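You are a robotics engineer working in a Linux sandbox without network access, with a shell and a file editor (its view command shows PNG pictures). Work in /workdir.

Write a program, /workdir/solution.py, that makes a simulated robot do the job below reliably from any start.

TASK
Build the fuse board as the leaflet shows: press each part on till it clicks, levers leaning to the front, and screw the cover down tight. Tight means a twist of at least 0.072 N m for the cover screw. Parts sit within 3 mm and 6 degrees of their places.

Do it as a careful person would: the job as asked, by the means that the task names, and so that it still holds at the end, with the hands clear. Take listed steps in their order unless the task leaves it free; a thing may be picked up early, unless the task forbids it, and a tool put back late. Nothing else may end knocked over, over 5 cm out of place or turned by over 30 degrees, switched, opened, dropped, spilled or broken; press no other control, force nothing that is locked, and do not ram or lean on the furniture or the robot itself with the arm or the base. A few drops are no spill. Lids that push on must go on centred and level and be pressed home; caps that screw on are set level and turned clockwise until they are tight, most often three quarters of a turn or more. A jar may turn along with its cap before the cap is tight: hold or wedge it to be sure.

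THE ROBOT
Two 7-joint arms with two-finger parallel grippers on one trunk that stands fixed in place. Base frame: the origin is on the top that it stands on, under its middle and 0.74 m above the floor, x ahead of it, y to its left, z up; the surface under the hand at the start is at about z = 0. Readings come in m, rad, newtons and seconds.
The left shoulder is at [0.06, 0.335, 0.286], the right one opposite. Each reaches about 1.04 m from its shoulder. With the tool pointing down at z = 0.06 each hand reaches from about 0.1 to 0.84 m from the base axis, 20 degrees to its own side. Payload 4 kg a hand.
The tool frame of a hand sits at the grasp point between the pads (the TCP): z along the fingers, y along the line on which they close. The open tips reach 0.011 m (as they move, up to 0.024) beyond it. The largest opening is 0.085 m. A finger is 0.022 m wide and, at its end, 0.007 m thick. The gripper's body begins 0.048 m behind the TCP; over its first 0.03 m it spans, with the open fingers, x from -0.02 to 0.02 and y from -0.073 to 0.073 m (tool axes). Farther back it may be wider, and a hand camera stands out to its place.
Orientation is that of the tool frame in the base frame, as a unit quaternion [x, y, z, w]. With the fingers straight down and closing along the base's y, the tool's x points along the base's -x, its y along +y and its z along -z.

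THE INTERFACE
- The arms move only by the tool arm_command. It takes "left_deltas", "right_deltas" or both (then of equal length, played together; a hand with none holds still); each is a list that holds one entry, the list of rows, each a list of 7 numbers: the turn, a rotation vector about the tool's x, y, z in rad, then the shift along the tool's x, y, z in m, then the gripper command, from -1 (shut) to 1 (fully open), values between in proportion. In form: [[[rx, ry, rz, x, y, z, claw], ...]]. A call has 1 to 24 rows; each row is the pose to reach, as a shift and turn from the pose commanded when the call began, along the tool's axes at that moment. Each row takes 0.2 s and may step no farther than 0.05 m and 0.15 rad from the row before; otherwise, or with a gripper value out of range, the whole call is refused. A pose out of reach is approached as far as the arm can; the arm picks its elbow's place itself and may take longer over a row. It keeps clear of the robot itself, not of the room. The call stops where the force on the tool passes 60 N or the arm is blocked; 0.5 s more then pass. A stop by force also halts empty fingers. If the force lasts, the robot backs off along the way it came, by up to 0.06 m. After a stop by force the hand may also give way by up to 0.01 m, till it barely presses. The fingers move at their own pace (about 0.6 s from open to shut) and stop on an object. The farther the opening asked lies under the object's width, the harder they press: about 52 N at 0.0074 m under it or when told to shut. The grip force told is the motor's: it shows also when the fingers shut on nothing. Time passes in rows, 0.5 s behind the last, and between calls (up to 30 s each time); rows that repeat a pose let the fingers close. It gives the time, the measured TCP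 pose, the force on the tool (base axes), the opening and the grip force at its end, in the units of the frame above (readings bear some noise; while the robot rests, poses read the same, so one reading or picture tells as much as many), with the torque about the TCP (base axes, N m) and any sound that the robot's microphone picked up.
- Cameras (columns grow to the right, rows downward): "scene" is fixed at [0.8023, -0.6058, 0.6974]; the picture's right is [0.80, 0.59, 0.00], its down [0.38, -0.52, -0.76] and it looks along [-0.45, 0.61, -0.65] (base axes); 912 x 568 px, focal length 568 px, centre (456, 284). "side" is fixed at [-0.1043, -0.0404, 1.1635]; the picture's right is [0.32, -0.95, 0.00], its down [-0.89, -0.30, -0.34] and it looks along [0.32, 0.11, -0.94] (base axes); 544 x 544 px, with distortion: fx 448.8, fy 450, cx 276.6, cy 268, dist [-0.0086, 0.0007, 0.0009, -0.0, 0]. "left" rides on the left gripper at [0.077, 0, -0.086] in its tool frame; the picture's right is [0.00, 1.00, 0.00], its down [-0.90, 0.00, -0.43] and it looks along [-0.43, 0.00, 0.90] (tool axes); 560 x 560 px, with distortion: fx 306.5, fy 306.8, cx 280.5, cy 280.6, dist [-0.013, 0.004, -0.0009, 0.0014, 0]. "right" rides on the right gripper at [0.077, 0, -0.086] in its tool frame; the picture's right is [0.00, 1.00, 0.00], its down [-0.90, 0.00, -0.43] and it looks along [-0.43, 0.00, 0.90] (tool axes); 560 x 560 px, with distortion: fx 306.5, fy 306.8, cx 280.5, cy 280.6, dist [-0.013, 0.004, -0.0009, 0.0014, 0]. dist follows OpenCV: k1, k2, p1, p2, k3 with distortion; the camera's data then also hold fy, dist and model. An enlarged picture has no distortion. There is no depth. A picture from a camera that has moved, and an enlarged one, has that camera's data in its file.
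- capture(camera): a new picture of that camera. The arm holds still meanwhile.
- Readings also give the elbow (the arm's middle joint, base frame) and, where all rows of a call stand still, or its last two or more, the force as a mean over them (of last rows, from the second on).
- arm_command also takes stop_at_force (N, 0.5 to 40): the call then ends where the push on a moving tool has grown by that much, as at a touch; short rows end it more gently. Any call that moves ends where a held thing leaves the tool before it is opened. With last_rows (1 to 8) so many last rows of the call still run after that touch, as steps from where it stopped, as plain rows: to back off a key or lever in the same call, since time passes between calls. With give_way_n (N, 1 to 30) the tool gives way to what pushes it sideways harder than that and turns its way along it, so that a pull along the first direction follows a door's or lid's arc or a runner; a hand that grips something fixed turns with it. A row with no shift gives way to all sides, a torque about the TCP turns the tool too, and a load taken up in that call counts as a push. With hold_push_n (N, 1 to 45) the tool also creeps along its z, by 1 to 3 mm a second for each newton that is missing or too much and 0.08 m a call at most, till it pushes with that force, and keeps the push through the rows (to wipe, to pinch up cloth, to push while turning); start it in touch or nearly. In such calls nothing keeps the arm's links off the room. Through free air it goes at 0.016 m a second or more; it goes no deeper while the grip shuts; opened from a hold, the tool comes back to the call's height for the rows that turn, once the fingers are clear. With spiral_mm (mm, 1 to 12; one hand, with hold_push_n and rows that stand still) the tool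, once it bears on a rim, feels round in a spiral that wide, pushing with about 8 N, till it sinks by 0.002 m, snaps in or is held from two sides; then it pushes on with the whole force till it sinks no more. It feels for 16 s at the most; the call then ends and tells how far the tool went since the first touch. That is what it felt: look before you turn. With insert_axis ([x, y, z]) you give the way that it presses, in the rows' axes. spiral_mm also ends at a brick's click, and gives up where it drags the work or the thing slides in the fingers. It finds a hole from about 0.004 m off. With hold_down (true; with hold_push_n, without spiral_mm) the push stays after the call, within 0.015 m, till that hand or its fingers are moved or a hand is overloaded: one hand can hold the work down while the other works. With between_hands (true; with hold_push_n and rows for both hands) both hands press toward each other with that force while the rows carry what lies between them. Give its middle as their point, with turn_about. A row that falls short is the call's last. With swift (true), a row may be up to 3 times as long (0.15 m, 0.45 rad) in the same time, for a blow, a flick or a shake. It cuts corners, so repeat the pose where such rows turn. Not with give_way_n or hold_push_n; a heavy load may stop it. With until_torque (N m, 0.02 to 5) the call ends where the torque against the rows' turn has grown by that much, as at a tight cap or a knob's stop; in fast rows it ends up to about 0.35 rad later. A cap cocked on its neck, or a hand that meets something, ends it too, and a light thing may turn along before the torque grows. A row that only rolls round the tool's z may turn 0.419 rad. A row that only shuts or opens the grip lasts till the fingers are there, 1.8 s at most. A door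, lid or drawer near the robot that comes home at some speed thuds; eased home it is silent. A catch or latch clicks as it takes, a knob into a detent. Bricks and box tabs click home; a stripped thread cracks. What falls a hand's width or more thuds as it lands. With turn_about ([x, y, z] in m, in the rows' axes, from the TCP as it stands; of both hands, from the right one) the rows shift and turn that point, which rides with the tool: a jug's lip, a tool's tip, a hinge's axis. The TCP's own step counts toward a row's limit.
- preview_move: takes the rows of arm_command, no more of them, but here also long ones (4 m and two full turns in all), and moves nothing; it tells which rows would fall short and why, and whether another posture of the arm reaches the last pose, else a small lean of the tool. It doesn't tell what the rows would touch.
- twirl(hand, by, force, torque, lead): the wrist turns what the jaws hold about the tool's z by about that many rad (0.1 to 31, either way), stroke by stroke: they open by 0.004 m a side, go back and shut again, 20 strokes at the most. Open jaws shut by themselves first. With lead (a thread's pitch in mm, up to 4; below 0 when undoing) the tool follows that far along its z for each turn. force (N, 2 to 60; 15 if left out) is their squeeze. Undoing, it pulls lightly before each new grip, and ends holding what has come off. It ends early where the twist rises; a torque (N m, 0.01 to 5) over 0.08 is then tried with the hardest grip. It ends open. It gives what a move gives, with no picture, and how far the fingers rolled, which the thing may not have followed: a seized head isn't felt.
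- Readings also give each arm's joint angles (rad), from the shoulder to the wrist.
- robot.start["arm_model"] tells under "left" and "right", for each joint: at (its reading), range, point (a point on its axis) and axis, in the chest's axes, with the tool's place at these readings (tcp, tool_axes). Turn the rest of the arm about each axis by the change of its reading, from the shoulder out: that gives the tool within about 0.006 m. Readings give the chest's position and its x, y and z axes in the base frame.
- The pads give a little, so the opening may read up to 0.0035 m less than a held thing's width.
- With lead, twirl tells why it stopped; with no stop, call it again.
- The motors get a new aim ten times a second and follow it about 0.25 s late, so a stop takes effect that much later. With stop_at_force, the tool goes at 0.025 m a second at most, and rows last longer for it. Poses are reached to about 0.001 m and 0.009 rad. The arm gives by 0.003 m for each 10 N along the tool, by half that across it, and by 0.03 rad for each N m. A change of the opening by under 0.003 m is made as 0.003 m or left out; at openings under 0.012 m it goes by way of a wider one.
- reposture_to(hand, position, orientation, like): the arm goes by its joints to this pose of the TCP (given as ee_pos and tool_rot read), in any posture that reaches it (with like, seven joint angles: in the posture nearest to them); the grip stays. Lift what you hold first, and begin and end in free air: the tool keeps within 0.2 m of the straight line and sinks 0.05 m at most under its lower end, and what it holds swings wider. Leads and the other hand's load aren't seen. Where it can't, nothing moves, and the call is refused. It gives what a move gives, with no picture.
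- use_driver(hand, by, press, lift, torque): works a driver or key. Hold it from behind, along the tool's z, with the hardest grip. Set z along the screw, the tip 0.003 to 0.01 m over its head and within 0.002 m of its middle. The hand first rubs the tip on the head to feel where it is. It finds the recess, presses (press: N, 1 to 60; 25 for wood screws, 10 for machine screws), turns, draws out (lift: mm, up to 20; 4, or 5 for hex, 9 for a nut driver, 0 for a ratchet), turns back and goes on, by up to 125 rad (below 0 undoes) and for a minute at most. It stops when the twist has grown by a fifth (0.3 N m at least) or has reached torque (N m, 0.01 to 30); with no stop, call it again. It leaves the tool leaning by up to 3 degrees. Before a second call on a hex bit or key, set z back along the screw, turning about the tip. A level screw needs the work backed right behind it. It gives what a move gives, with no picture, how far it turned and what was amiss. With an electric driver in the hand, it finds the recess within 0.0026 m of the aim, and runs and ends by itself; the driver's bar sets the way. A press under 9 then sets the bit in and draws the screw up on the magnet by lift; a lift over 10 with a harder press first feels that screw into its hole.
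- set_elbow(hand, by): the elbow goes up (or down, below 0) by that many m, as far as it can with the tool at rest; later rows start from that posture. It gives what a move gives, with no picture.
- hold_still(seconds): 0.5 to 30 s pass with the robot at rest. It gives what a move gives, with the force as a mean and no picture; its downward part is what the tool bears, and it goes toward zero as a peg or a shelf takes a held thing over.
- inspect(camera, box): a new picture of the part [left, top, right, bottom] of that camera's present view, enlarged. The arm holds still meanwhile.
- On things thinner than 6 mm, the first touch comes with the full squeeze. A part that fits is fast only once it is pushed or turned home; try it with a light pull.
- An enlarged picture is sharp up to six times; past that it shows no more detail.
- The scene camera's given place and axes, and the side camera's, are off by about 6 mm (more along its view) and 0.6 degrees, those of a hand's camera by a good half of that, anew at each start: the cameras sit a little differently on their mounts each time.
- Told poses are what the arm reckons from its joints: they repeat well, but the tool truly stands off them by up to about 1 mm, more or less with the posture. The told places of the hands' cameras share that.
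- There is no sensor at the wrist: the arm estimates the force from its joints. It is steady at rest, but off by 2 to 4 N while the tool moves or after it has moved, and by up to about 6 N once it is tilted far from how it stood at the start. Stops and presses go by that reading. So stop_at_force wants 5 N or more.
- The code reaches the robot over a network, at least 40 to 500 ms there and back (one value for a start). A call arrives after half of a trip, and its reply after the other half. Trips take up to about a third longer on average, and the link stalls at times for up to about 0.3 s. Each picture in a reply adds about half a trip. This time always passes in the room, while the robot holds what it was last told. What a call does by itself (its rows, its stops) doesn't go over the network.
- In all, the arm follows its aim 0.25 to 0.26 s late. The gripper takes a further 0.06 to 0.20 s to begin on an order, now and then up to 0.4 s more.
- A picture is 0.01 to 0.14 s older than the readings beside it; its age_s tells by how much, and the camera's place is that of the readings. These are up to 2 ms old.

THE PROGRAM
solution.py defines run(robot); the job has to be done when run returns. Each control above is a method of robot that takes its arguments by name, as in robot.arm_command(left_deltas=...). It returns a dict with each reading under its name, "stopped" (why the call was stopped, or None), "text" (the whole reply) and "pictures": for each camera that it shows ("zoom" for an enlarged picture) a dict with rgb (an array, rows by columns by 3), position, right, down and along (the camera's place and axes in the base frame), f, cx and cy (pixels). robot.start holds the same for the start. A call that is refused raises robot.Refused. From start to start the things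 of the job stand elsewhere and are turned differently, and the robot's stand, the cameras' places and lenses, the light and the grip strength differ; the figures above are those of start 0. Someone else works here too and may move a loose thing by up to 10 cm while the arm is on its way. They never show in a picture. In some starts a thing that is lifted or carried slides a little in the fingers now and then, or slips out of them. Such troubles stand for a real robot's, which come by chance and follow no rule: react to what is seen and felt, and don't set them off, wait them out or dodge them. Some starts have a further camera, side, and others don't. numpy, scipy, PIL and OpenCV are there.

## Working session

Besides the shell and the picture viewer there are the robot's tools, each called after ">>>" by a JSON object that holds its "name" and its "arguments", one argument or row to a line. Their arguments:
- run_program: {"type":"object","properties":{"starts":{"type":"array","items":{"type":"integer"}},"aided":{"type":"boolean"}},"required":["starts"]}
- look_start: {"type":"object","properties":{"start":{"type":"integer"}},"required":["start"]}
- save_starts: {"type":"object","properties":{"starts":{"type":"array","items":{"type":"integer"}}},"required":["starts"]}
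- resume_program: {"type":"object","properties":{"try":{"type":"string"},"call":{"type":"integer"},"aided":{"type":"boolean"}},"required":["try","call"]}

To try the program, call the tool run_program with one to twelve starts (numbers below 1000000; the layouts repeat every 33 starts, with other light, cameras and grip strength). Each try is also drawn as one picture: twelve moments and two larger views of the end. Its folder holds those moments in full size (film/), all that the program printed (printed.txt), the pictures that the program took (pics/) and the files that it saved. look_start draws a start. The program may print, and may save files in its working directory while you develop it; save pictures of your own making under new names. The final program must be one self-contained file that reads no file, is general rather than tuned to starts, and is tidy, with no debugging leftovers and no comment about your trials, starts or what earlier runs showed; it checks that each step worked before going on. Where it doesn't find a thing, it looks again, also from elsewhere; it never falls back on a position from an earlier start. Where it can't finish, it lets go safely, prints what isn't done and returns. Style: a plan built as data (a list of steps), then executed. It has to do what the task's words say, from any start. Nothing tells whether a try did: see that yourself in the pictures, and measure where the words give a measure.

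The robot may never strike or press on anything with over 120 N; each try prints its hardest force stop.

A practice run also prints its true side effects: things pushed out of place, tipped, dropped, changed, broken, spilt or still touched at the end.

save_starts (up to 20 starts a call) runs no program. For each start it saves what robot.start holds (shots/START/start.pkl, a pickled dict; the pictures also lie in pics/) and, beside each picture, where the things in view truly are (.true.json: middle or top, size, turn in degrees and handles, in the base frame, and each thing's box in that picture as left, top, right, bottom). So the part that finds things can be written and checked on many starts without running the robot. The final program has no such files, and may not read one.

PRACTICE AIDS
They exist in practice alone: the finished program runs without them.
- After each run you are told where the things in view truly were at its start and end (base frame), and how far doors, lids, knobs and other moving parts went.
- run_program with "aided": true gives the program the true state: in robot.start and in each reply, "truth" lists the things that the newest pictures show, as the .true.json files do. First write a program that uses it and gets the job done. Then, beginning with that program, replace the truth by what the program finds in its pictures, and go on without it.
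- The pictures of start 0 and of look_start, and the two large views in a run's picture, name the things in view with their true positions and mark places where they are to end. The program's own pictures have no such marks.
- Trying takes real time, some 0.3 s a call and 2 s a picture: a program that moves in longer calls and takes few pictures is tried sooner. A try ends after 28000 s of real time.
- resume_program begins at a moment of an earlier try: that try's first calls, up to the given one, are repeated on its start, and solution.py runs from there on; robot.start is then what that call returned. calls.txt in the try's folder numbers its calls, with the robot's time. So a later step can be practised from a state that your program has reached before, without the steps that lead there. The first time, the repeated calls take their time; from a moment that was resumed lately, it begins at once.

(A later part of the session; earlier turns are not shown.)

```bash
cd /workdir; ls; ls src tools; wc -l src/*.py; cat tmp/cfg.txt
```

```text
lib.py
pics
runs
shots
solution.py
src
start0
tmp
tools
trace.txt
src:
a_geometry.py
b_chain.py
c_shapes.py
c_shapes_robot.py
d_vision.py
d_vision_search.py
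e_things.py
f_arm.py
g_planner.py
h_pilot.py
i_scout.py
j_hands.py
k_fitter.py
z_plan.py

tools:
build.py
bundle.py
dev.py
devrun.py
exp.sh
explib.py
explib2.py
last.sh
meas.py
mont.py
replay.py
sfm.py
showlog.py
summ.py
tr.sh
   201 src/a_geometry.py
   112 src/b_chain.py
   102 src/c_shapes.py
    43 src/c_shapes_robot.py
   152 src/d_vision.py
   154 src/d_vision_search.py
   105 src/e_things.py
   129 src/f_arm.py
   310 src/g_planner.py
    87 src/h_pilot.py
   202 src/i_scout.py
   199 src/j_hands.py
   121 src/k_fitter.py
    52 src/z_plan.py
  1969 total
dict(exp=1,resume=('021_start0',3))
```

```bash
cd /workdir; cat src/a_geometry.py src/b_chain.py
```

```text
import itertools
import math
from dataclasses import dataclass, field, replace
from functools import cache, cached_property, partial

import cv2
import numpy as np
from scipy.optimize import least_squares
from scipy.spatial import ConvexHull
from scipy.spatial.transform import Rotation

MM = 0.001
DEG = math.pi / 180
X, Y, Z = np.eye(3)


# ---------------------------------------------------------------- poses (4 x 4 matrices)

def unit(v):
    v = np.asarray(v, float)
    return v / (np.linalg.norm(v, axis=-1, keepdims=True) + 1e-12)


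def pose(position=(0, 0, 0), rotation=None):
    T = np.eye(4)
    T[:3, 3] = position
    if rotation is not None:
        T[:3, :3] = rotation
    return T


def shift(x=0.0, y=0.0, z=0.0):
    return pose((x, y, z))


def turn(rotvec):
    return pose(rotation=cv2.Rodrigues(np.asarray(rotvec, float))[0])


def inv(T):
    return pose(-T[:3, :3].T @ T[:3, 3], T[:3, :3].T)


def apply(T, points):
    return np.asarray(points) @ T[:3, :3].T + T[:3, 3]


def rotvec(T):
    return Rotation.from_matrix(T[:3, :3]).as_rotvec()


def nudge(T, step):
    """T shifted by step[:3] and turned by step[3:], along its own axes."""
    return T @ pose(step[:3]) @ turn(step[3:])


def gap(A, B):
    """The distance and the angle between two poses."""
    D = inv(A) @ B
    return np.linalg.norm(D[:3, 3]), np.linalg.norm(rotvec(D))


def between(A, B, share):
    return pose(A[:3, 3] + share * (B[:3, 3] - A[:3, 3]), (A @ turn(share * rotvec(inv(A) @ B)))[:3, :3])


def line(A, B, step, twist=0.1):
    """Evenly spaced poses from A to B, without A."""
    count = max(1, math.ceil(max(np.divide(gap(A, B), (step, twist))) - 1e-6))
    return np.array([between(A, B, (i + 1) / count) for i in range(count)])


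def raised(T, height):
    return shift(z=height) @ T


def yaw_of(T):
    return math.atan2(T[1, 0], T[0, 0])


def grid(*axes):
    return np.stack(np.meshgrid(*axes, indexing="ij"), -1).reshape(-1, len(axes))


# ---------------------------------------------------------------- shapes made of convex solids

def block(colour, xs, ys, zs):
    return colour, grid(xs, ys, zs) * MM


def hull(colour, *solids):
    return colour, np.vstack([points for _, points in solids])


def prism(colour, xs, profile):
    return colour, np.array([(x, y, z) for x in xs for y, z in profile]) * MM


def rod(colour, x, y, radii, zs, sides=16):
    """A round solid about z with one radius, or with one for each height."""
    angles = (np.arange(sides) + 0.5) * 2 * math.pi / sides
    rings = zip(np.broadcast_to(radii, len(zs)), zs)
    return colour, np.array([(x + r * math.cos(a), y + r * math.sin(a), z) for r, z in rings for a in angles]) * MM


def both(half, middle=0.0):
    return middle - half, middle + half


class Shape:
    """A rigid thing as coloured convex solids: it can be hit with rays, sampled and kept clear of."""

    def __init__(self, solids):
        self.vertices = np.vstack([points for _, points in solids])
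        planes, owners, edges, base = [], [], [], 0
        for index, (_, points) in enumerate(solids):
            shell = ConvexHull(points)
            _, first, face = np.unique(np.round(shell.equations, 5) + 0.0, axis=0, return_index=True, return_inverse=True)
            planes.append(shell.equations[first])
            owners += [index] * len(first)
            for a, (corners, neighbours) in enumerate(zip(shell.simplices, shell.neighbors)):
                edges += [np.delete(corners, k) + base for k, b in enumerate(neighbours) if face[a] < face[b]]
            base += len(points)
        self.planes, self.edges = np.vstack(planes), np.array(edges)
        self.owner = np.array(owners)
        self.starts = np.searchsorted(self.owner, np.arange(len(solids)))
        self.colours = np.array([solids[i][0] for i in owners] + ["none"])
        self.low, self.high = self.vertices.min(0), self.vertices.max(0)
        self.middle = (self.low + self.high) / 2
        self.radius = np.linalg.norm(self.vertices - self.middle, axis=1).max()

    def distance(self, points):
        """A lower bound for how far each point is from the shape; below zero inside it."""
        heights = points.astype(np.float32) @ self.planes[:, :3].T.astype(np.float32) + self.planes[:, 3].astype(np.float32)
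        return np.maximum.reduceat(heights, self.starts, axis=1).min(1)

    def beyond(self, points):
        """How far each point lies outside the shape's bounding box."""
        return (np.abs(points - self.middle) - (self.high - self.low) / 2).max(-1)

    @cached_property
    def skin(self):
        """The corners, and points along the edges."""
        a, b = self.vertices[self.edges].transpose(1, 0, 2)
        counts = np.sqrt(np.linalg.norm(b - a, axis=1) / MM).astype(int)
        inner = [np.linspace(p, q, count + 1)[1:-1] for p, q, count in zip(a, b, counts) if count > 1]
        return np.vstack([self.vertices, *inner])

    def clearance(self, poses, bodies, limit):
        """For each of the shape's poses, how far it is from the nearest of the bodies; limit where that is farther."""
        gaps = np.full(len(poses), limit)
        for other, T in bodies:
            local = np.linalg.inv(T) @ poses
            near = np.flatnonzero(other.beyond(local[:, :3, :3] @ self.middle + local[:, :3, 3]) < self.radius + limit)
            if len(near):
                R, p = local[near, :3, :3], local[near, None, :3, 3]
                for shape, points in ((other, self.skin @ R.transpose(0, 2, 1) + p), (self, (other.vertices - p) @ R)):
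                    if (close := shape.beyond(points) < limit).any():
                        np.minimum.at(gaps, near[close.nonzero()[0]], shape.distance(points[close]))
        return gaps

    def lowest(self, poses):
        """The height of the shape's lowest point at each of the poses."""
        return (poses[..., 2, :3] @ self.vertices.T).min(-1) + poses[..., 2, 3]

    def cast(self, eye, targets):
        """First hits of the rays from eye through targets: depth (1 at the target) and face (-1 for a miss)."""
        depths, faces = np.full(len(targets), np.inf), np.full(len(targets), -1)
        near = np.linalg.norm(np.cross(unit(targets - eye), self.middle - eye), axis=1) < self.radius
        if near.any():
            rate = ((targets[near] - eye) @ self.planes[:, :3].T).astype(np.float32)
            rate[np.abs(rate) < 1e-9] = 1e-9
            t = -(self.planes[:, :3] @ eye + self.planes[:, 3]).astype(np.float32) / rate
            entries = np.where(rate < 0, t, -np.inf)
            enter = np.maximum.reduceat(entries, self.starts, axis=1)
            leave = np.minimum.reduceat(np.where(rate > 0, t, np.inf), self.starts, axis=1)
            enter[(enter > leave) | (enter < 0)] = np.inf
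            depths[near] = enter.min(1)
            faces[near] = np.where(self.owner == enter.argmin(1)[:, None], entries, -np.inf).argmax(1)
        return depths, np.where(np.isfinite(depths), faces, -1)

    def edge_points(self, spacing):
        """Points along all edges, and the direction of the edge at each."""
        a, b = self.vertices[self.edges].transpose(1, 0, 2)
        length = np.linalg.norm(b - a, axis=1)
        count = np.where(length < 0.8 * MM, 0, np.ceil(length / spacing)).astype(int)
        edge = np.repeat(np.arange(len(count)), count)
        share = (np.arange(len(edge)) - np.repeat(np.cumsum(count) - count, count) + 0.5) / count[edge]
        return a[edge] + share[:, None] * (b - a)[edge], unit(b - a)[edge], (length / np.maximum(count, 1))[edge] / spacing

    def outline(self, eye, spacing):
        """The edge points that show from eye, their directions, and how much of an edge each one stands for."""
        points, along, weight = self.edge_points(spacing)
        reach = np.linalg.norm(points - eye, axis=1)
        aside = unit(np.cross(points - eye, along)) * 0.1 * MM
        (near, one), (far, two) = self.cast(eye, points + aside), self.cast(eye, points - aside)
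        seen = ((1 - np.maximum(near, far)) * reach < 0.5 * MM) & ((np.minimum(near, far) - 1) * reach < 3 * MM)
        bend = np.einsum("ij,ij->i", self.planes[one, :3], self.planes[two, :3])
        step = np.abs(np.minimum(near, 9) - np.minimum(far, 9)) * reach > 3 * MM
        seen &= step | (bend < 0.7) | (self.colours[one] != self.colours[two])
        return points[seen], along[seen], weight[seen]


# ---------------------------------------------------------------- kinematics of one arm

SWIVELS = np.array([0, 20, -20, 40, -40, 60, -60, 80, -80]) * DEG
LIMIT_MARGIN = 0.06


def spin(axis, angles):
    """Rotation matrices about one axis, for an array of angles."""
    K = np.cross(np.eye(3), axis)
    angles = np.asarray(angles)[..., None, None]
    return np.eye(3) + np.sin(angles) * K + (1 - np.cos(angles)) * K @ K


def wrap(angles):
    return (angles + math.pi) % (2 * math.pi) - math.pi


def ball_joint(R):
    """The angles about z, y and z that make up R."""
    return np.stack([np.arctan2(R[..., 1, 2], R[..., 0, 2]), np.arccos(np.clip(R[..., 2, 2], -1, 1)),
                     np.arctan2(R[..., 2, 1], -R[..., 2, 0])], -1)


class Chain:
    """The joints of an arm, re-based on the upright posture in which all of them read zero."""

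    def __init__(self, model, chest):
        self.limits = np.array(model["range"])
        self.points, self.axes = apply(chest, model["point"]), unit(model["axis"]) @ chest[:3, :3].T
        self.tip = chest @ pose(model["tcp"], Rotation.from_matrix(np.array(model["tool_axes"]).T).as_matrix())
        upright = self.links(-np.array(model["at"]))
        self.points = np.array([apply(T, p) for T, p in zip(upright, self.points)])
        self.axes = np.array([T[:3, :3] @ a for T, a in zip(upright, self.axes)])
        self.tip = upright[6] @ self.tip
        self.signs = np.sign(self.axes[np.arange(7), [2, 1, 2, 1, 2, 1, 2]])
        self.shoulder = np.array([*self.points[0, :2], self.points[1, 2]])
        self.upper, self.fore, self.hand = np.diff([*self.points[[1, 3, 5], 2], self.tip[2, 3]])

    def links(self, q):
        """How each link is displaced from the upright posture."""
        T = np.tile(np.eye(4), (*q.shape, 1, 1))
        for i, (point, axis) in enumerate(zip(self.points, self.axes)):
            R = spin(axis, q[..., i])
            T[..., i, :3, :3], T[..., i, :3, 3] = R, point - R @ point
            if i:
                T[..., i, :, :] = T[..., i - 1, :, :] @ T[..., i, :, :]
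        return T

    def tool(self, q):
        return self.links(q)[..., 6, :, :] @ self.tip

    def step(self, q, goal):
        """The least joint motion that takes the tool to a nearby goal."""
        links = self.links(q)
        T = links[..., 6, :, :] @ self.tip
        axes = np.einsum("...ijk,ik->...ij", links[..., :3, :3], self.axes)
        points = np.einsum("...ijk,ik->...ij", links[..., :3, :3], self.points) + links[..., :3, 3]
        J = np.concatenate([np.cross(axes, T[..., None, :3, 3] - points), axes], -1)
        error = np.concatenate([goal[..., :3, 3] - T[..., :3, 3],
                                np.cross(T[..., :3, :3], goal[..., :3, :3], axis=-2).sum(-1) / 2], -1)
        return q + (J @ np.linalg.solve(np.swapaxes(J, -1, -2) @ J + 1e-5 * np.eye(6), error[..., None]))[..., 0]

    def room(self, q):
        """How far the joint nearest to its end is from it."""
        return np.minimum(q - self.limits[:, 0], self.limits[:, 1] - q).min(-1)

    def follow(self, q, poses):
        """The postures that the arm takes along a dense list of poses, or None where it can't follow."""
        postures = []
        for T in poses:
            ahead = self.step(self.step(q, T), T)
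            if np.abs(ahead - q).max() > 0.45 or self.room(ahead) < min(LIMIT_MARGIN, self.room(q) - 1e-3):
                return None
            postures.append(q := ahead)
        postures = np.array(postures)
        return postures if np.abs(self.tool(postures) - poses).max() < 2e-3 else None

    def postures(self, goals):
        """For each goal, postures with the elbow swung to several sides, and how awkward each one is."""
        R = goals[:, None, :3, :3] @ self.tip[:3, :3].T
        reach = goals[:, None, :3, 3] - self.hand * goals[:, None, :3, 2] - self.shoulder
        length = np.linalg.norm(reach, axis=-1, keepdims=True)
        ahead = reach / length
        side = unit(np.cross(Z, ahead))
        out = np.cos(SWIVELS)[:, None] * np.cross(ahead, side) + np.sin(SWIVELS)[:, None] * side
        rise = np.clip((self.upper ** 2 + length ** 2 - self.fore ** 2) / (2 * self.upper * length), -1, 1)
        upper = rise * ahead + np.sqrt(1 - rise ** 2) * out
        hinge = np.cross(out, ahead)
        frame = np.stack([np.cross(hinge, upper), hinge, upper], -1)
        bend = np.arccos(np.clip((length ** 2 - self.upper ** 2 - self.fore ** 2) / (2 * self.upper * self.fore), -1, 1))
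        wrist = np.swapaxes(frame @ spin(Y, bend[..., 0]), -1, -2) @ R
        q = np.concatenate([ball_joint(frame), np.broadcast_to(bend, (*frame.shape[:2], 1)), ball_joint(wrist)], -1)
        for joint in (1, 5):
            flipped = q.copy()
            flipped[..., joint] *= -1
            flipped[..., [joint - 1, joint + 1]] += math.pi
            q = np.concatenate([q, flipped], 1)
        q = wrap(q * self.signs)
        return q, np.where((self.room(q) > 2 * LIMIT_MARGIN) & (bend[..., 0] > 0.3), self.strain(q), np.inf)

    def strain(self, q):
        """A cost for joints near their ends, for a twisted upper arm or forearm, and for a long or sideways reach."""
        room = np.minimum(q - self.limits[:, 0], self.limits[:, 1] - q)
        return (4 * (np.clip(0.5 - room, 0, None) ** 2).sum(-1) + 0.4 * q[..., 2] ** 2 + 0.15 * q[..., 4] ** 2
                + 2 * np.clip(1 - q[..., 3], 0, None) ** 2 + np.clip(np.abs(q[..., 0]) - 0.9, 0, None) ** 2)

    def settle(self, q, goal):
        for _ in range(4):
            q = self.step(q, goal)
        return q
```

```bash
cd /workdir; cat src/c_shapes.py src/c_shapes_robot.py src/d_vision.py
```

```text
# ---------------------------------------------------------------- the shapes of the things, in mm

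PITCH = 18
RAIL_Y = -10
SCREW_X = 123
HOLDER_X = 22
TRAY_X, TRAY_Y = 58, 66
SLOTS = {"dark": (-90, 1), "green": (-72, 1), "yellow": (-54, 1), "grey": (-36, 1), "blue": (-18, 1),
         "purple": (0, 1), "black": (27, 2), "orange": (54, 1), "red": (81, 2)}


def box_shape():
    """The open box: x to the right, y to the back, the origin on the bench between the two screw posts."""
    solids = [block("grey", both(140), both(95), (0, 5)), block("", both(105), both(17.4, RAIL_Y), (14, 15))]
    for k, tray in ((-1, "green"), (1, "blue")):
        x = k * TRAY_X
        solids += [block("", both(140), (k * 95, k * 92), (0, 46.3)), block("", (k * 140, k * 137), both(95), (0, 46.3)),
                   hull("dark", block("", (k * 100, k * 107), both(17.4, RAIL_Y), (5, 29)),
                        block("", (k * 101.3, k * 107), both(17.4, RAIL_Y), (5, 31))),
                   block("dark", both(47.7, x), both(11.7, TRAY_Y), (0, 30.5)),
                   block("", both(7, k * SCREW_X), both(7), (0, 56)),
                   rod("brass", k * SCREW_X, 0, 7, (56, 74), 12), rod("", k * SCREW_X, 0, 3.3, (60, 74.05), 8)]
        for j in (-1, 1):
            solids += [block(tray, both(47.7, x), (TRAY_Y + j * 11.7, TRAY_Y + j * 9), (30.5, 36.3)),
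                       block(tray, (x + j * 47.7, x + j * 45), both(11.7, TRAY_Y), (30.5, 36.3)),
                       hull("", block("", (k * 140, k * 128), (j * 95, j * 83), (0, 70.5)),
                            block("", (k * 137, k * 131), (j * 92, j * 86), (0, 74)))]
    solids += [block("dark", both(4.8, x), both(5.8, -62), (0, 51.5)) for x in (-67, 13)]
    solids += [block(colour, both(width * PITCH / 2 - 0.7, x), (33, 51), (0, 5.1)) for colour, (x, width) in SLOTS.items()]
    solids += [block("line", both(0.5, (i - 5.5) * PITCH), (-85, 33), (0, 5.05)) for i in range(12)]
    return Shape(solids)


def module_shape(colour):
    """A module that stands on its feet, its lever leaning to -y."""
    width = SLOTS[colour][1]
    half, body = width * PITCH / 2 - 0.2, "dark" if colour == "dark" else "white"
    solids = [block(body, both(half), both(41), (6, 50)), block(body, both(half), both(22.5), (6, 72))]
    for k in (-1, 1):
        solids.append(hull(body, block("", both(half), (k * 17.8, k * 41), (3, 7)),
                           block("", both(half - 1.2), (k * 20.4, k * 39.9), (0, 3))))
    for x in (np.arange(width) - (width - 1) / 2) * PITCH:
        solids += [rod("hole", x, -31, 3.9, (40, 50.05), 8), rod("steel", x, 32, 3.1, (40, 50.3), 8)]
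    if colour == "orange":
        solids.append(block(colour, both(half - 1.1), (-20.7, 10.9), (70, 74.3)))
    elif colour != "dark":
        solids += [block(colour, both(half - 0.9), (-21.6, 11 if colour != "black" else 1), (70, 72.2)),
                   prism(colour, both(half - 2), [(-12, 72), (1, 72), (-17, 82), (-12, 82)])]
    return Shape(solids)


def bar_shape(colour):
    return Shape([hull(colour, block("", both(44), both(8), (1.2, 16)), block("", both(42.8), both(6.8), (0, 1))),
                  block("brass", both(41), both(4.6), (5, 24)), *(rod("steel", x, 0, 3.1, (20, 24.7), 8) for x in range(-35, 36, 10))])


def busbar_shape():
    solids = [block("cream", both(54), (-14.7, -5), (0, 19))]
    for x in (np.arange(6) - 2.5) * PITCH:
        solids += [block("copper", both(3.5, x), (-6, 14.5), (7.5, 9)), rod("copper", x, 11, 2.3, (0, 8), 6)]
    return Shape(solids)


def cover_shape():
    solids = [block("", both(99.4), (-74, -40), (35, 37.1)),
              ("yellow", np.array([(x, y, z) for x, y in ((-17.7, 42), (17.7, 42), (0, 73)) for z in (35, 37.1)]) * MM)]
    for k in (-1, 1):
        solids += [block("white", both(144.5), (k * 99.5, RAIL_Y + k * 26), (34, 37)),
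                   block("white", (k * 144.5, k * 102.5), both(99.5), (34, 37)),
                   block("white", (k * 144.5, k * 141.5), both(99.5), (0, 37)),
                   block("white", both(144.5), (k * 99.5, k * 96.5), (0, 37)),
                   block("", both(103.6), (RAIL_Y + k * 24.9, RAIL_Y + k * 27.8), (37, 50)),
                   block("", (k * 103.6, k * 101.3), both(27.8, RAIL_Y), (37, 50)),
                   rod("hole", k * SCREW_X, 0, 3, (35, 37.05), 8)]
    return Shape(solids)


def screw_shape():
    return Shape([rod("steel", 0, 0, 2.5, (0, 16.5), 8), rod("steel", 0, 0, 4.4, (16, 20), 12)])


def holder_shape(screws=()):
    """The wooden block in which the screws wait, with their heads as marks."""
    return Shape([block("timber", both(40), both(18), (0, 15)), *(rod("steel", x, 0, 4.5, (23, 26), 8) for x in screws)])


def driver_shape():
    """The screwdriver, from its tip up along z."""
    return Shape([rod("", 0, 0, (1, 2.6, 2.6), (0, 6, 103), 8), rod("green", 0, 0, (8.5, 12.9, 12.9), (102, 105.5, 127), 12),
                  rod("dark", 0, 0, (12.9, 16.4, 16.5), (127, 146, 188), 12), rod("green", 0, 0, (16.5, 14.6, 7), (188, 200, 204), 12)])


def leaflet_shape():
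    """The leaning card with its lower edge on the x axis."""
    return Shape([prism("paper", both(210), [(0, 0), (1, 0), (153, 265), (154, 265)])])


def leaflet_bulk():
    """The card together with the stand behind it."""
    return Shape([prism("", both(212), [(-2, 0), (195, 0), (151, 267), (195, 267)])])


# ---------------------------------------------------------------- the robot's own shape, in mm

CAMERA = np.array([0.077, 0, -0.086])
FULL_OPENING = 85


def fingertip(opening):
    """How far the fingertips reach beyond the tool's origin at an opening."""
    return math.sqrt(57.5 ** 2 - (opening / 2 - 5.7) ** 2) - 33


@cache
def gripper_shape(opening):
    tip, half = fingertip(opening), opening / 2
    solids = [block("", both(20), both(37), (-85, -48)), rod("", 0, 0, 39, (-150, -80), 8),
              block("", (-58, -30), both(22), (-118, -83)), block("", (30, 96), both(22), (-116, -88)),
              block("", (0, 86), both(46), (-182, -142))]
    for k in (-1, 1):
        solids += [hull("", block("", both(11), (k * half, k * (half + 7)), (tip - 37.5, tip - 2)),
                        block("", both(9), (k * half, k * (half + 7)), (tip - 2, tip))),
                   hull("", block("", both(7.5), (k * (half + 6), k * (half + 13.5)), (tip - 9, tip - 6)),
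                        block("", both(7.5), (k * (half + 6), k * (half + 15.5)), (tip - 40, tip - 38))),
                   hull("", block("", both(15), (k * (half + 6), k * (half + 36)), (tip - 50, tip - 38)),
                        block("", both(16), (k * 30, k * (62 + 11 * opening / FULL_OPENING)), (-80, -64))),
                   hull("", block("", both(19.5), (k * (half + 2), k * (half + 22)), (tip - 52, tip - 40)),
                        block("", both(19.5), (k * 8, k * 25), (-70, -60)))]
    return Shape(solids)


def mast_shapes():
    """The camera mast that stands between the arms."""
    return [Shape([rod("", 0, 0, (53, 53, 45), (0, 45, 85), 12)]),
            Shape([block("", (-110, 66), both(31), (70, 112)), hull("", rod("", -25, 0, 24, (100,), 8), rod("", -190, 0, 24, (1100,), 8))])]


def link_shapes(chain):
    """The foot, upper arm, forearm and wrist of an arm that stands upright."""
    x, y, heights = *chain.points[3, :2] / MM, chain.points[:, 2] / MM
    spans = ((52, 0, heights[1] + 48), (56, heights[1] + 48, heights[3] + 48), (52, heights[3] - 48, heights[5] + 38),
             (44, heights[5] - 38, heights[6]))
    return [Shape([rod("", x, y, radius, (low, high), 8)]) for radius, low, high in spans]


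# ---------------------------------------------------------------- pictures, and fitting shapes to them

EDGE_SLOPE = 0.04
MOUNT_SPREAD = np.array([2.5 * MM, 2.5 * MM, 4 * MM, 0.005, 0.005, 0.005])
ARM_SPREAD = np.array([0.4 * MM, 0.4 * MM, 0.4 * MM, 0.003, 0.003, 0.002])


def in_sight(eye, points, bodies):
    """Which points none of the bodies hides from eye."""
    seen = np.ones(len(points), bool)
    for shape, T in bodies:
        if seen.any():
            local = apply(inv(T), np.vstack([eye, points[seen]]))
            seen[seen] = (1 - shape.cast(local[0], local[1:])[0]) * np.linalg.norm(local[1:] - local[0], axis=1) < 1.5 * MM
    return seen


class View:
    """A picture from a hand's camera. The camera's mount is shared, so that a better one corrects old views too."""

    def __init__(self, picture, mount, robot=()):
        self.picture, self.mount = picture, mount
        axes = np.column_stack([picture[name] for name in ("right", "down", "along")])
        self.told = pose(picture["position"], Rotation.from_matrix(axes).as_matrix())
        self.focal = np.array([picture["f"], picture.get("fy", picture["f"])])
        self.centre = np.array([picture["cx"], picture["cy"]]) - 0.5
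        self.size = np.array(picture["rgb"].shape[1::-1])
        self.shade = np.log(cv2.GaussianBlur(picture["rgb"].astype(np.float32), (0, 0), 0.7) + 12)
        self.robot = robot

    @property
    def pose(self):
        return nudge(self.told, self.mount)

    @cached_property
    def tints(self):
        return tints(self)

    def project(self, points):
        local = apply(inv(self.pose), points)
        flat = np.clip(local[..., :2] / np.maximum(local[..., 2:], 1e-3), -1.6, 1.6)
        k1, k2, p1, p2, _ = self.picture.get("dist", np.zeros(5))
        square = (flat ** 2).sum(-1, keepdims=True)
        flat = flat * (1 + k1 * square + k2 * square ** 2 + 2 * (flat @ (p2, p1))[..., None]) + square * (p2, p1)
        return self.centre + self.focal * flat

    def grain(self, point):
        """The width of a pixel at a point."""
        return np.linalg.norm(point - self.told[:3, 3]) / self.focal[0]

    def shows(self, points, bodies=()):
        """Which points are in the picture and hidden neither by the robot nor by the given bodies."""
        uv = self.project(points)
        seen = ((uv > 3) & (uv < self.size - 4)).all(-1)
        seen[seen] = in_sight(self.pose[:3, 3], points[seen], (*self.robot, *bodies))
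        return seen

    @staticmethod
    def read(image, uv):
        uv = uv.astype(np.float32)
        return cv2.remap(image, uv[..., 0], uv[..., 1], cv2.INTER_LINEAR, borderMode=cv2.BORDER_REPLICATE)

    def edges(self, shape, T, reach, bodies):
        """For points on the shape's outline: how a motion moves them across it, and the edges that lie within reach."""
        grain = self.grain(apply(T, shape.middle))
        points, along, weight = shape.outline(apply(inv(T), self.pose[:3, 3]), max(5 * grain, shape.radius / 40))
        points, along = apply(T, points), along @ T[:3, :3].T
        seen = self.shows(points, bodies)
        if seen.sum() < 8:
            return None
        points, along = points[seen], along[seen]
        uv = self.project(points)
        motion = (self.project(points[:, None] + 1e-4 * np.eye(3)) - uv[:, None]) / 1e-4
        tangent = unit(np.einsum("ij,ijk->ik", along, motion))
        normal = tangent[:, ::-1] * (-1, 1)
        ticks = np.arange(-(far := math.ceil(max(reach / grain, 1.5) + 1)), far + 0.1, 0.5)
        across = uv[:, None] + ticks[:, None] * normal[:, None]
        profile = sum(self.read(self.shade, across + k * tangent[:, None]) for k in (-1.5, 0, 1.5)) / 3
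        slope = np.linalg.norm(profile[:, 2:] - profile[:, :-2], axis=2)
        before, here, after = slope[:, :-2], slope[:, 1:-1], slope[:, 2:]
        peak = (here > before) & (here >= after)
        places = ticks[2:-2] + np.where(peak, 0.25 * (before - after) / np.minimum(before - 2 * here + after, -1e-9), 0)
        strengths = peak * here ** 2 / (here ** 2 + EDGE_SLOPE ** 2)
        return points, np.einsum("ijk,ik->ij", motion, normal), places, strengths, weight[seen], np.full(len(uv), grain)


@dataclass
class Fit:
    pose: np.ndarray
    support: float = 0.0            # the share of the outline that has an edge under it
    doubt: np.ndarray = None        # the covariance of the shift and turn in the frame of the fit


def fit(shape, guess, views, frame, spread, reaches, bodies=()):
    """Moves a shape till its outline lies on the edges in the views. spread: how far it may shift and turn in frame."""
    move, result = np.zeros(6), Fit(guess, 0.0, np.diag(np.square(spread)))
    for reach in reaches:
        found = [e for view in views if (e := view.edges(shape, result.pose, reach, bodies))]
        if not found:
            return Fit(result.pose, 0.0, result.doubt)
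        width = max(e[2].shape[1] for e in found)
        points, across, weight, grain = (np.concatenate([e[i] for e in found]) for i in (0, 1, 4, 5))
        places, strengths = (np.vstack([np.pad(e[i], ((0, 0), (0, width - e[i].shape[1]))) for e in found]) for i in (2, 3))
        moved = nudge(frame, move * spread)
        across = across @ moved[:3, :3]
        J = np.hstack([across, np.cross(apply(inv(moved), points), across)]) * spread
        step = np.zeros(6)
        for share in (0.6, 0.5, 0.4, 0.3, 0.25, 0.2, 0.15, 0.1, 0.1):
            blur = np.maximum(share * reach / grain, 0.7)
            misses = places - (J @ step)[:, None]
            pulls = strengths * np.exp(-0.5 * (misses / blur[:, None]) ** 2)
            scale = 0.25 * weight / (pulls.sum(1) + 0.15) / blur ** 2
            stiffness = J.T @ (J * (scale * pulls.sum(1))[:, None]) + np.eye(6)
            step += np.linalg.solve(stiffness, J.T @ (scale * (pulls * misses).sum(1)) - move - step)
        move += step
        tolerance = np.maximum(0.8, 0.3 * MM / grain)[:, None]
        result = Fit(nudge(frame, move * spread) @ inv(frame) @ guess,
                     np.average((strengths * np.exp(-0.5 * (misses / tolerance) ** 2)).max(1), weights=weight),
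                     np.linalg.inv(stiffness) * np.outer(spread, spread))
    return result


def best_fit(shape, guess, views, frame, spread, starts, bodies):
    """The best of several fits, each of which starts a step (shift and turn in frame) away from the guess."""
    fits = [fit(shape, nudge(frame, step) @ inv(frame) @ guess, views, nudge(frame, step), spread, (3 * MM, 1.5 * MM, MM), bodies) for step in starts]
    return max(fits, key=lambda seen: seen.support - np.dot(gap(guess @ pose(shape.middle), seen.pose @ pose(shape.middle)), (4, 0.1)))


def steps(x=(0,), y=(0,), z=(0,), pitch=(0,)):
    """All combinations of shifts in mm and of turns about y in degrees."""
    return grid(x, y, z, [0], pitch, [0]) * np.repeat([MM, DEG], 3)


def calibrate(box, sightings, mounts):
    """The place of the box and the cameras' mounts that agree best with all its sightings; mounts are changed in place."""
    def place(x):
        return box @ shift(x[0], x[1]) @ turn(Z * x[2])

    def misses(x):
        guessed = dict(zip(mounts, x[3:].reshape(-1, 6)))
        rows = [(x[3:].reshape(-1, 6) / MOUNT_SPREAD).ravel()]
        for side, told, seen, doubt in sightings:
            error = inv(place(x)) @ nudge(told, guessed[side]) @ seen
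            rows.append(np.linalg.solve(np.linalg.cholesky(doubt + np.diag(ARM_SPREAD ** 2)), [*error[:3, 3], *rotvec(error)]))
        return np.concatenate(rows)

    x = least_squares(misses, np.concatenate([np.zeros(3), *mounts.values()]), loss="soft_l1", f_scale=2, x_scale=1e-3).x
    for mount, better in zip(mounts.values(), x[3:].reshape(-1, 6)):
        mount[:] = better
    return place(x)
```

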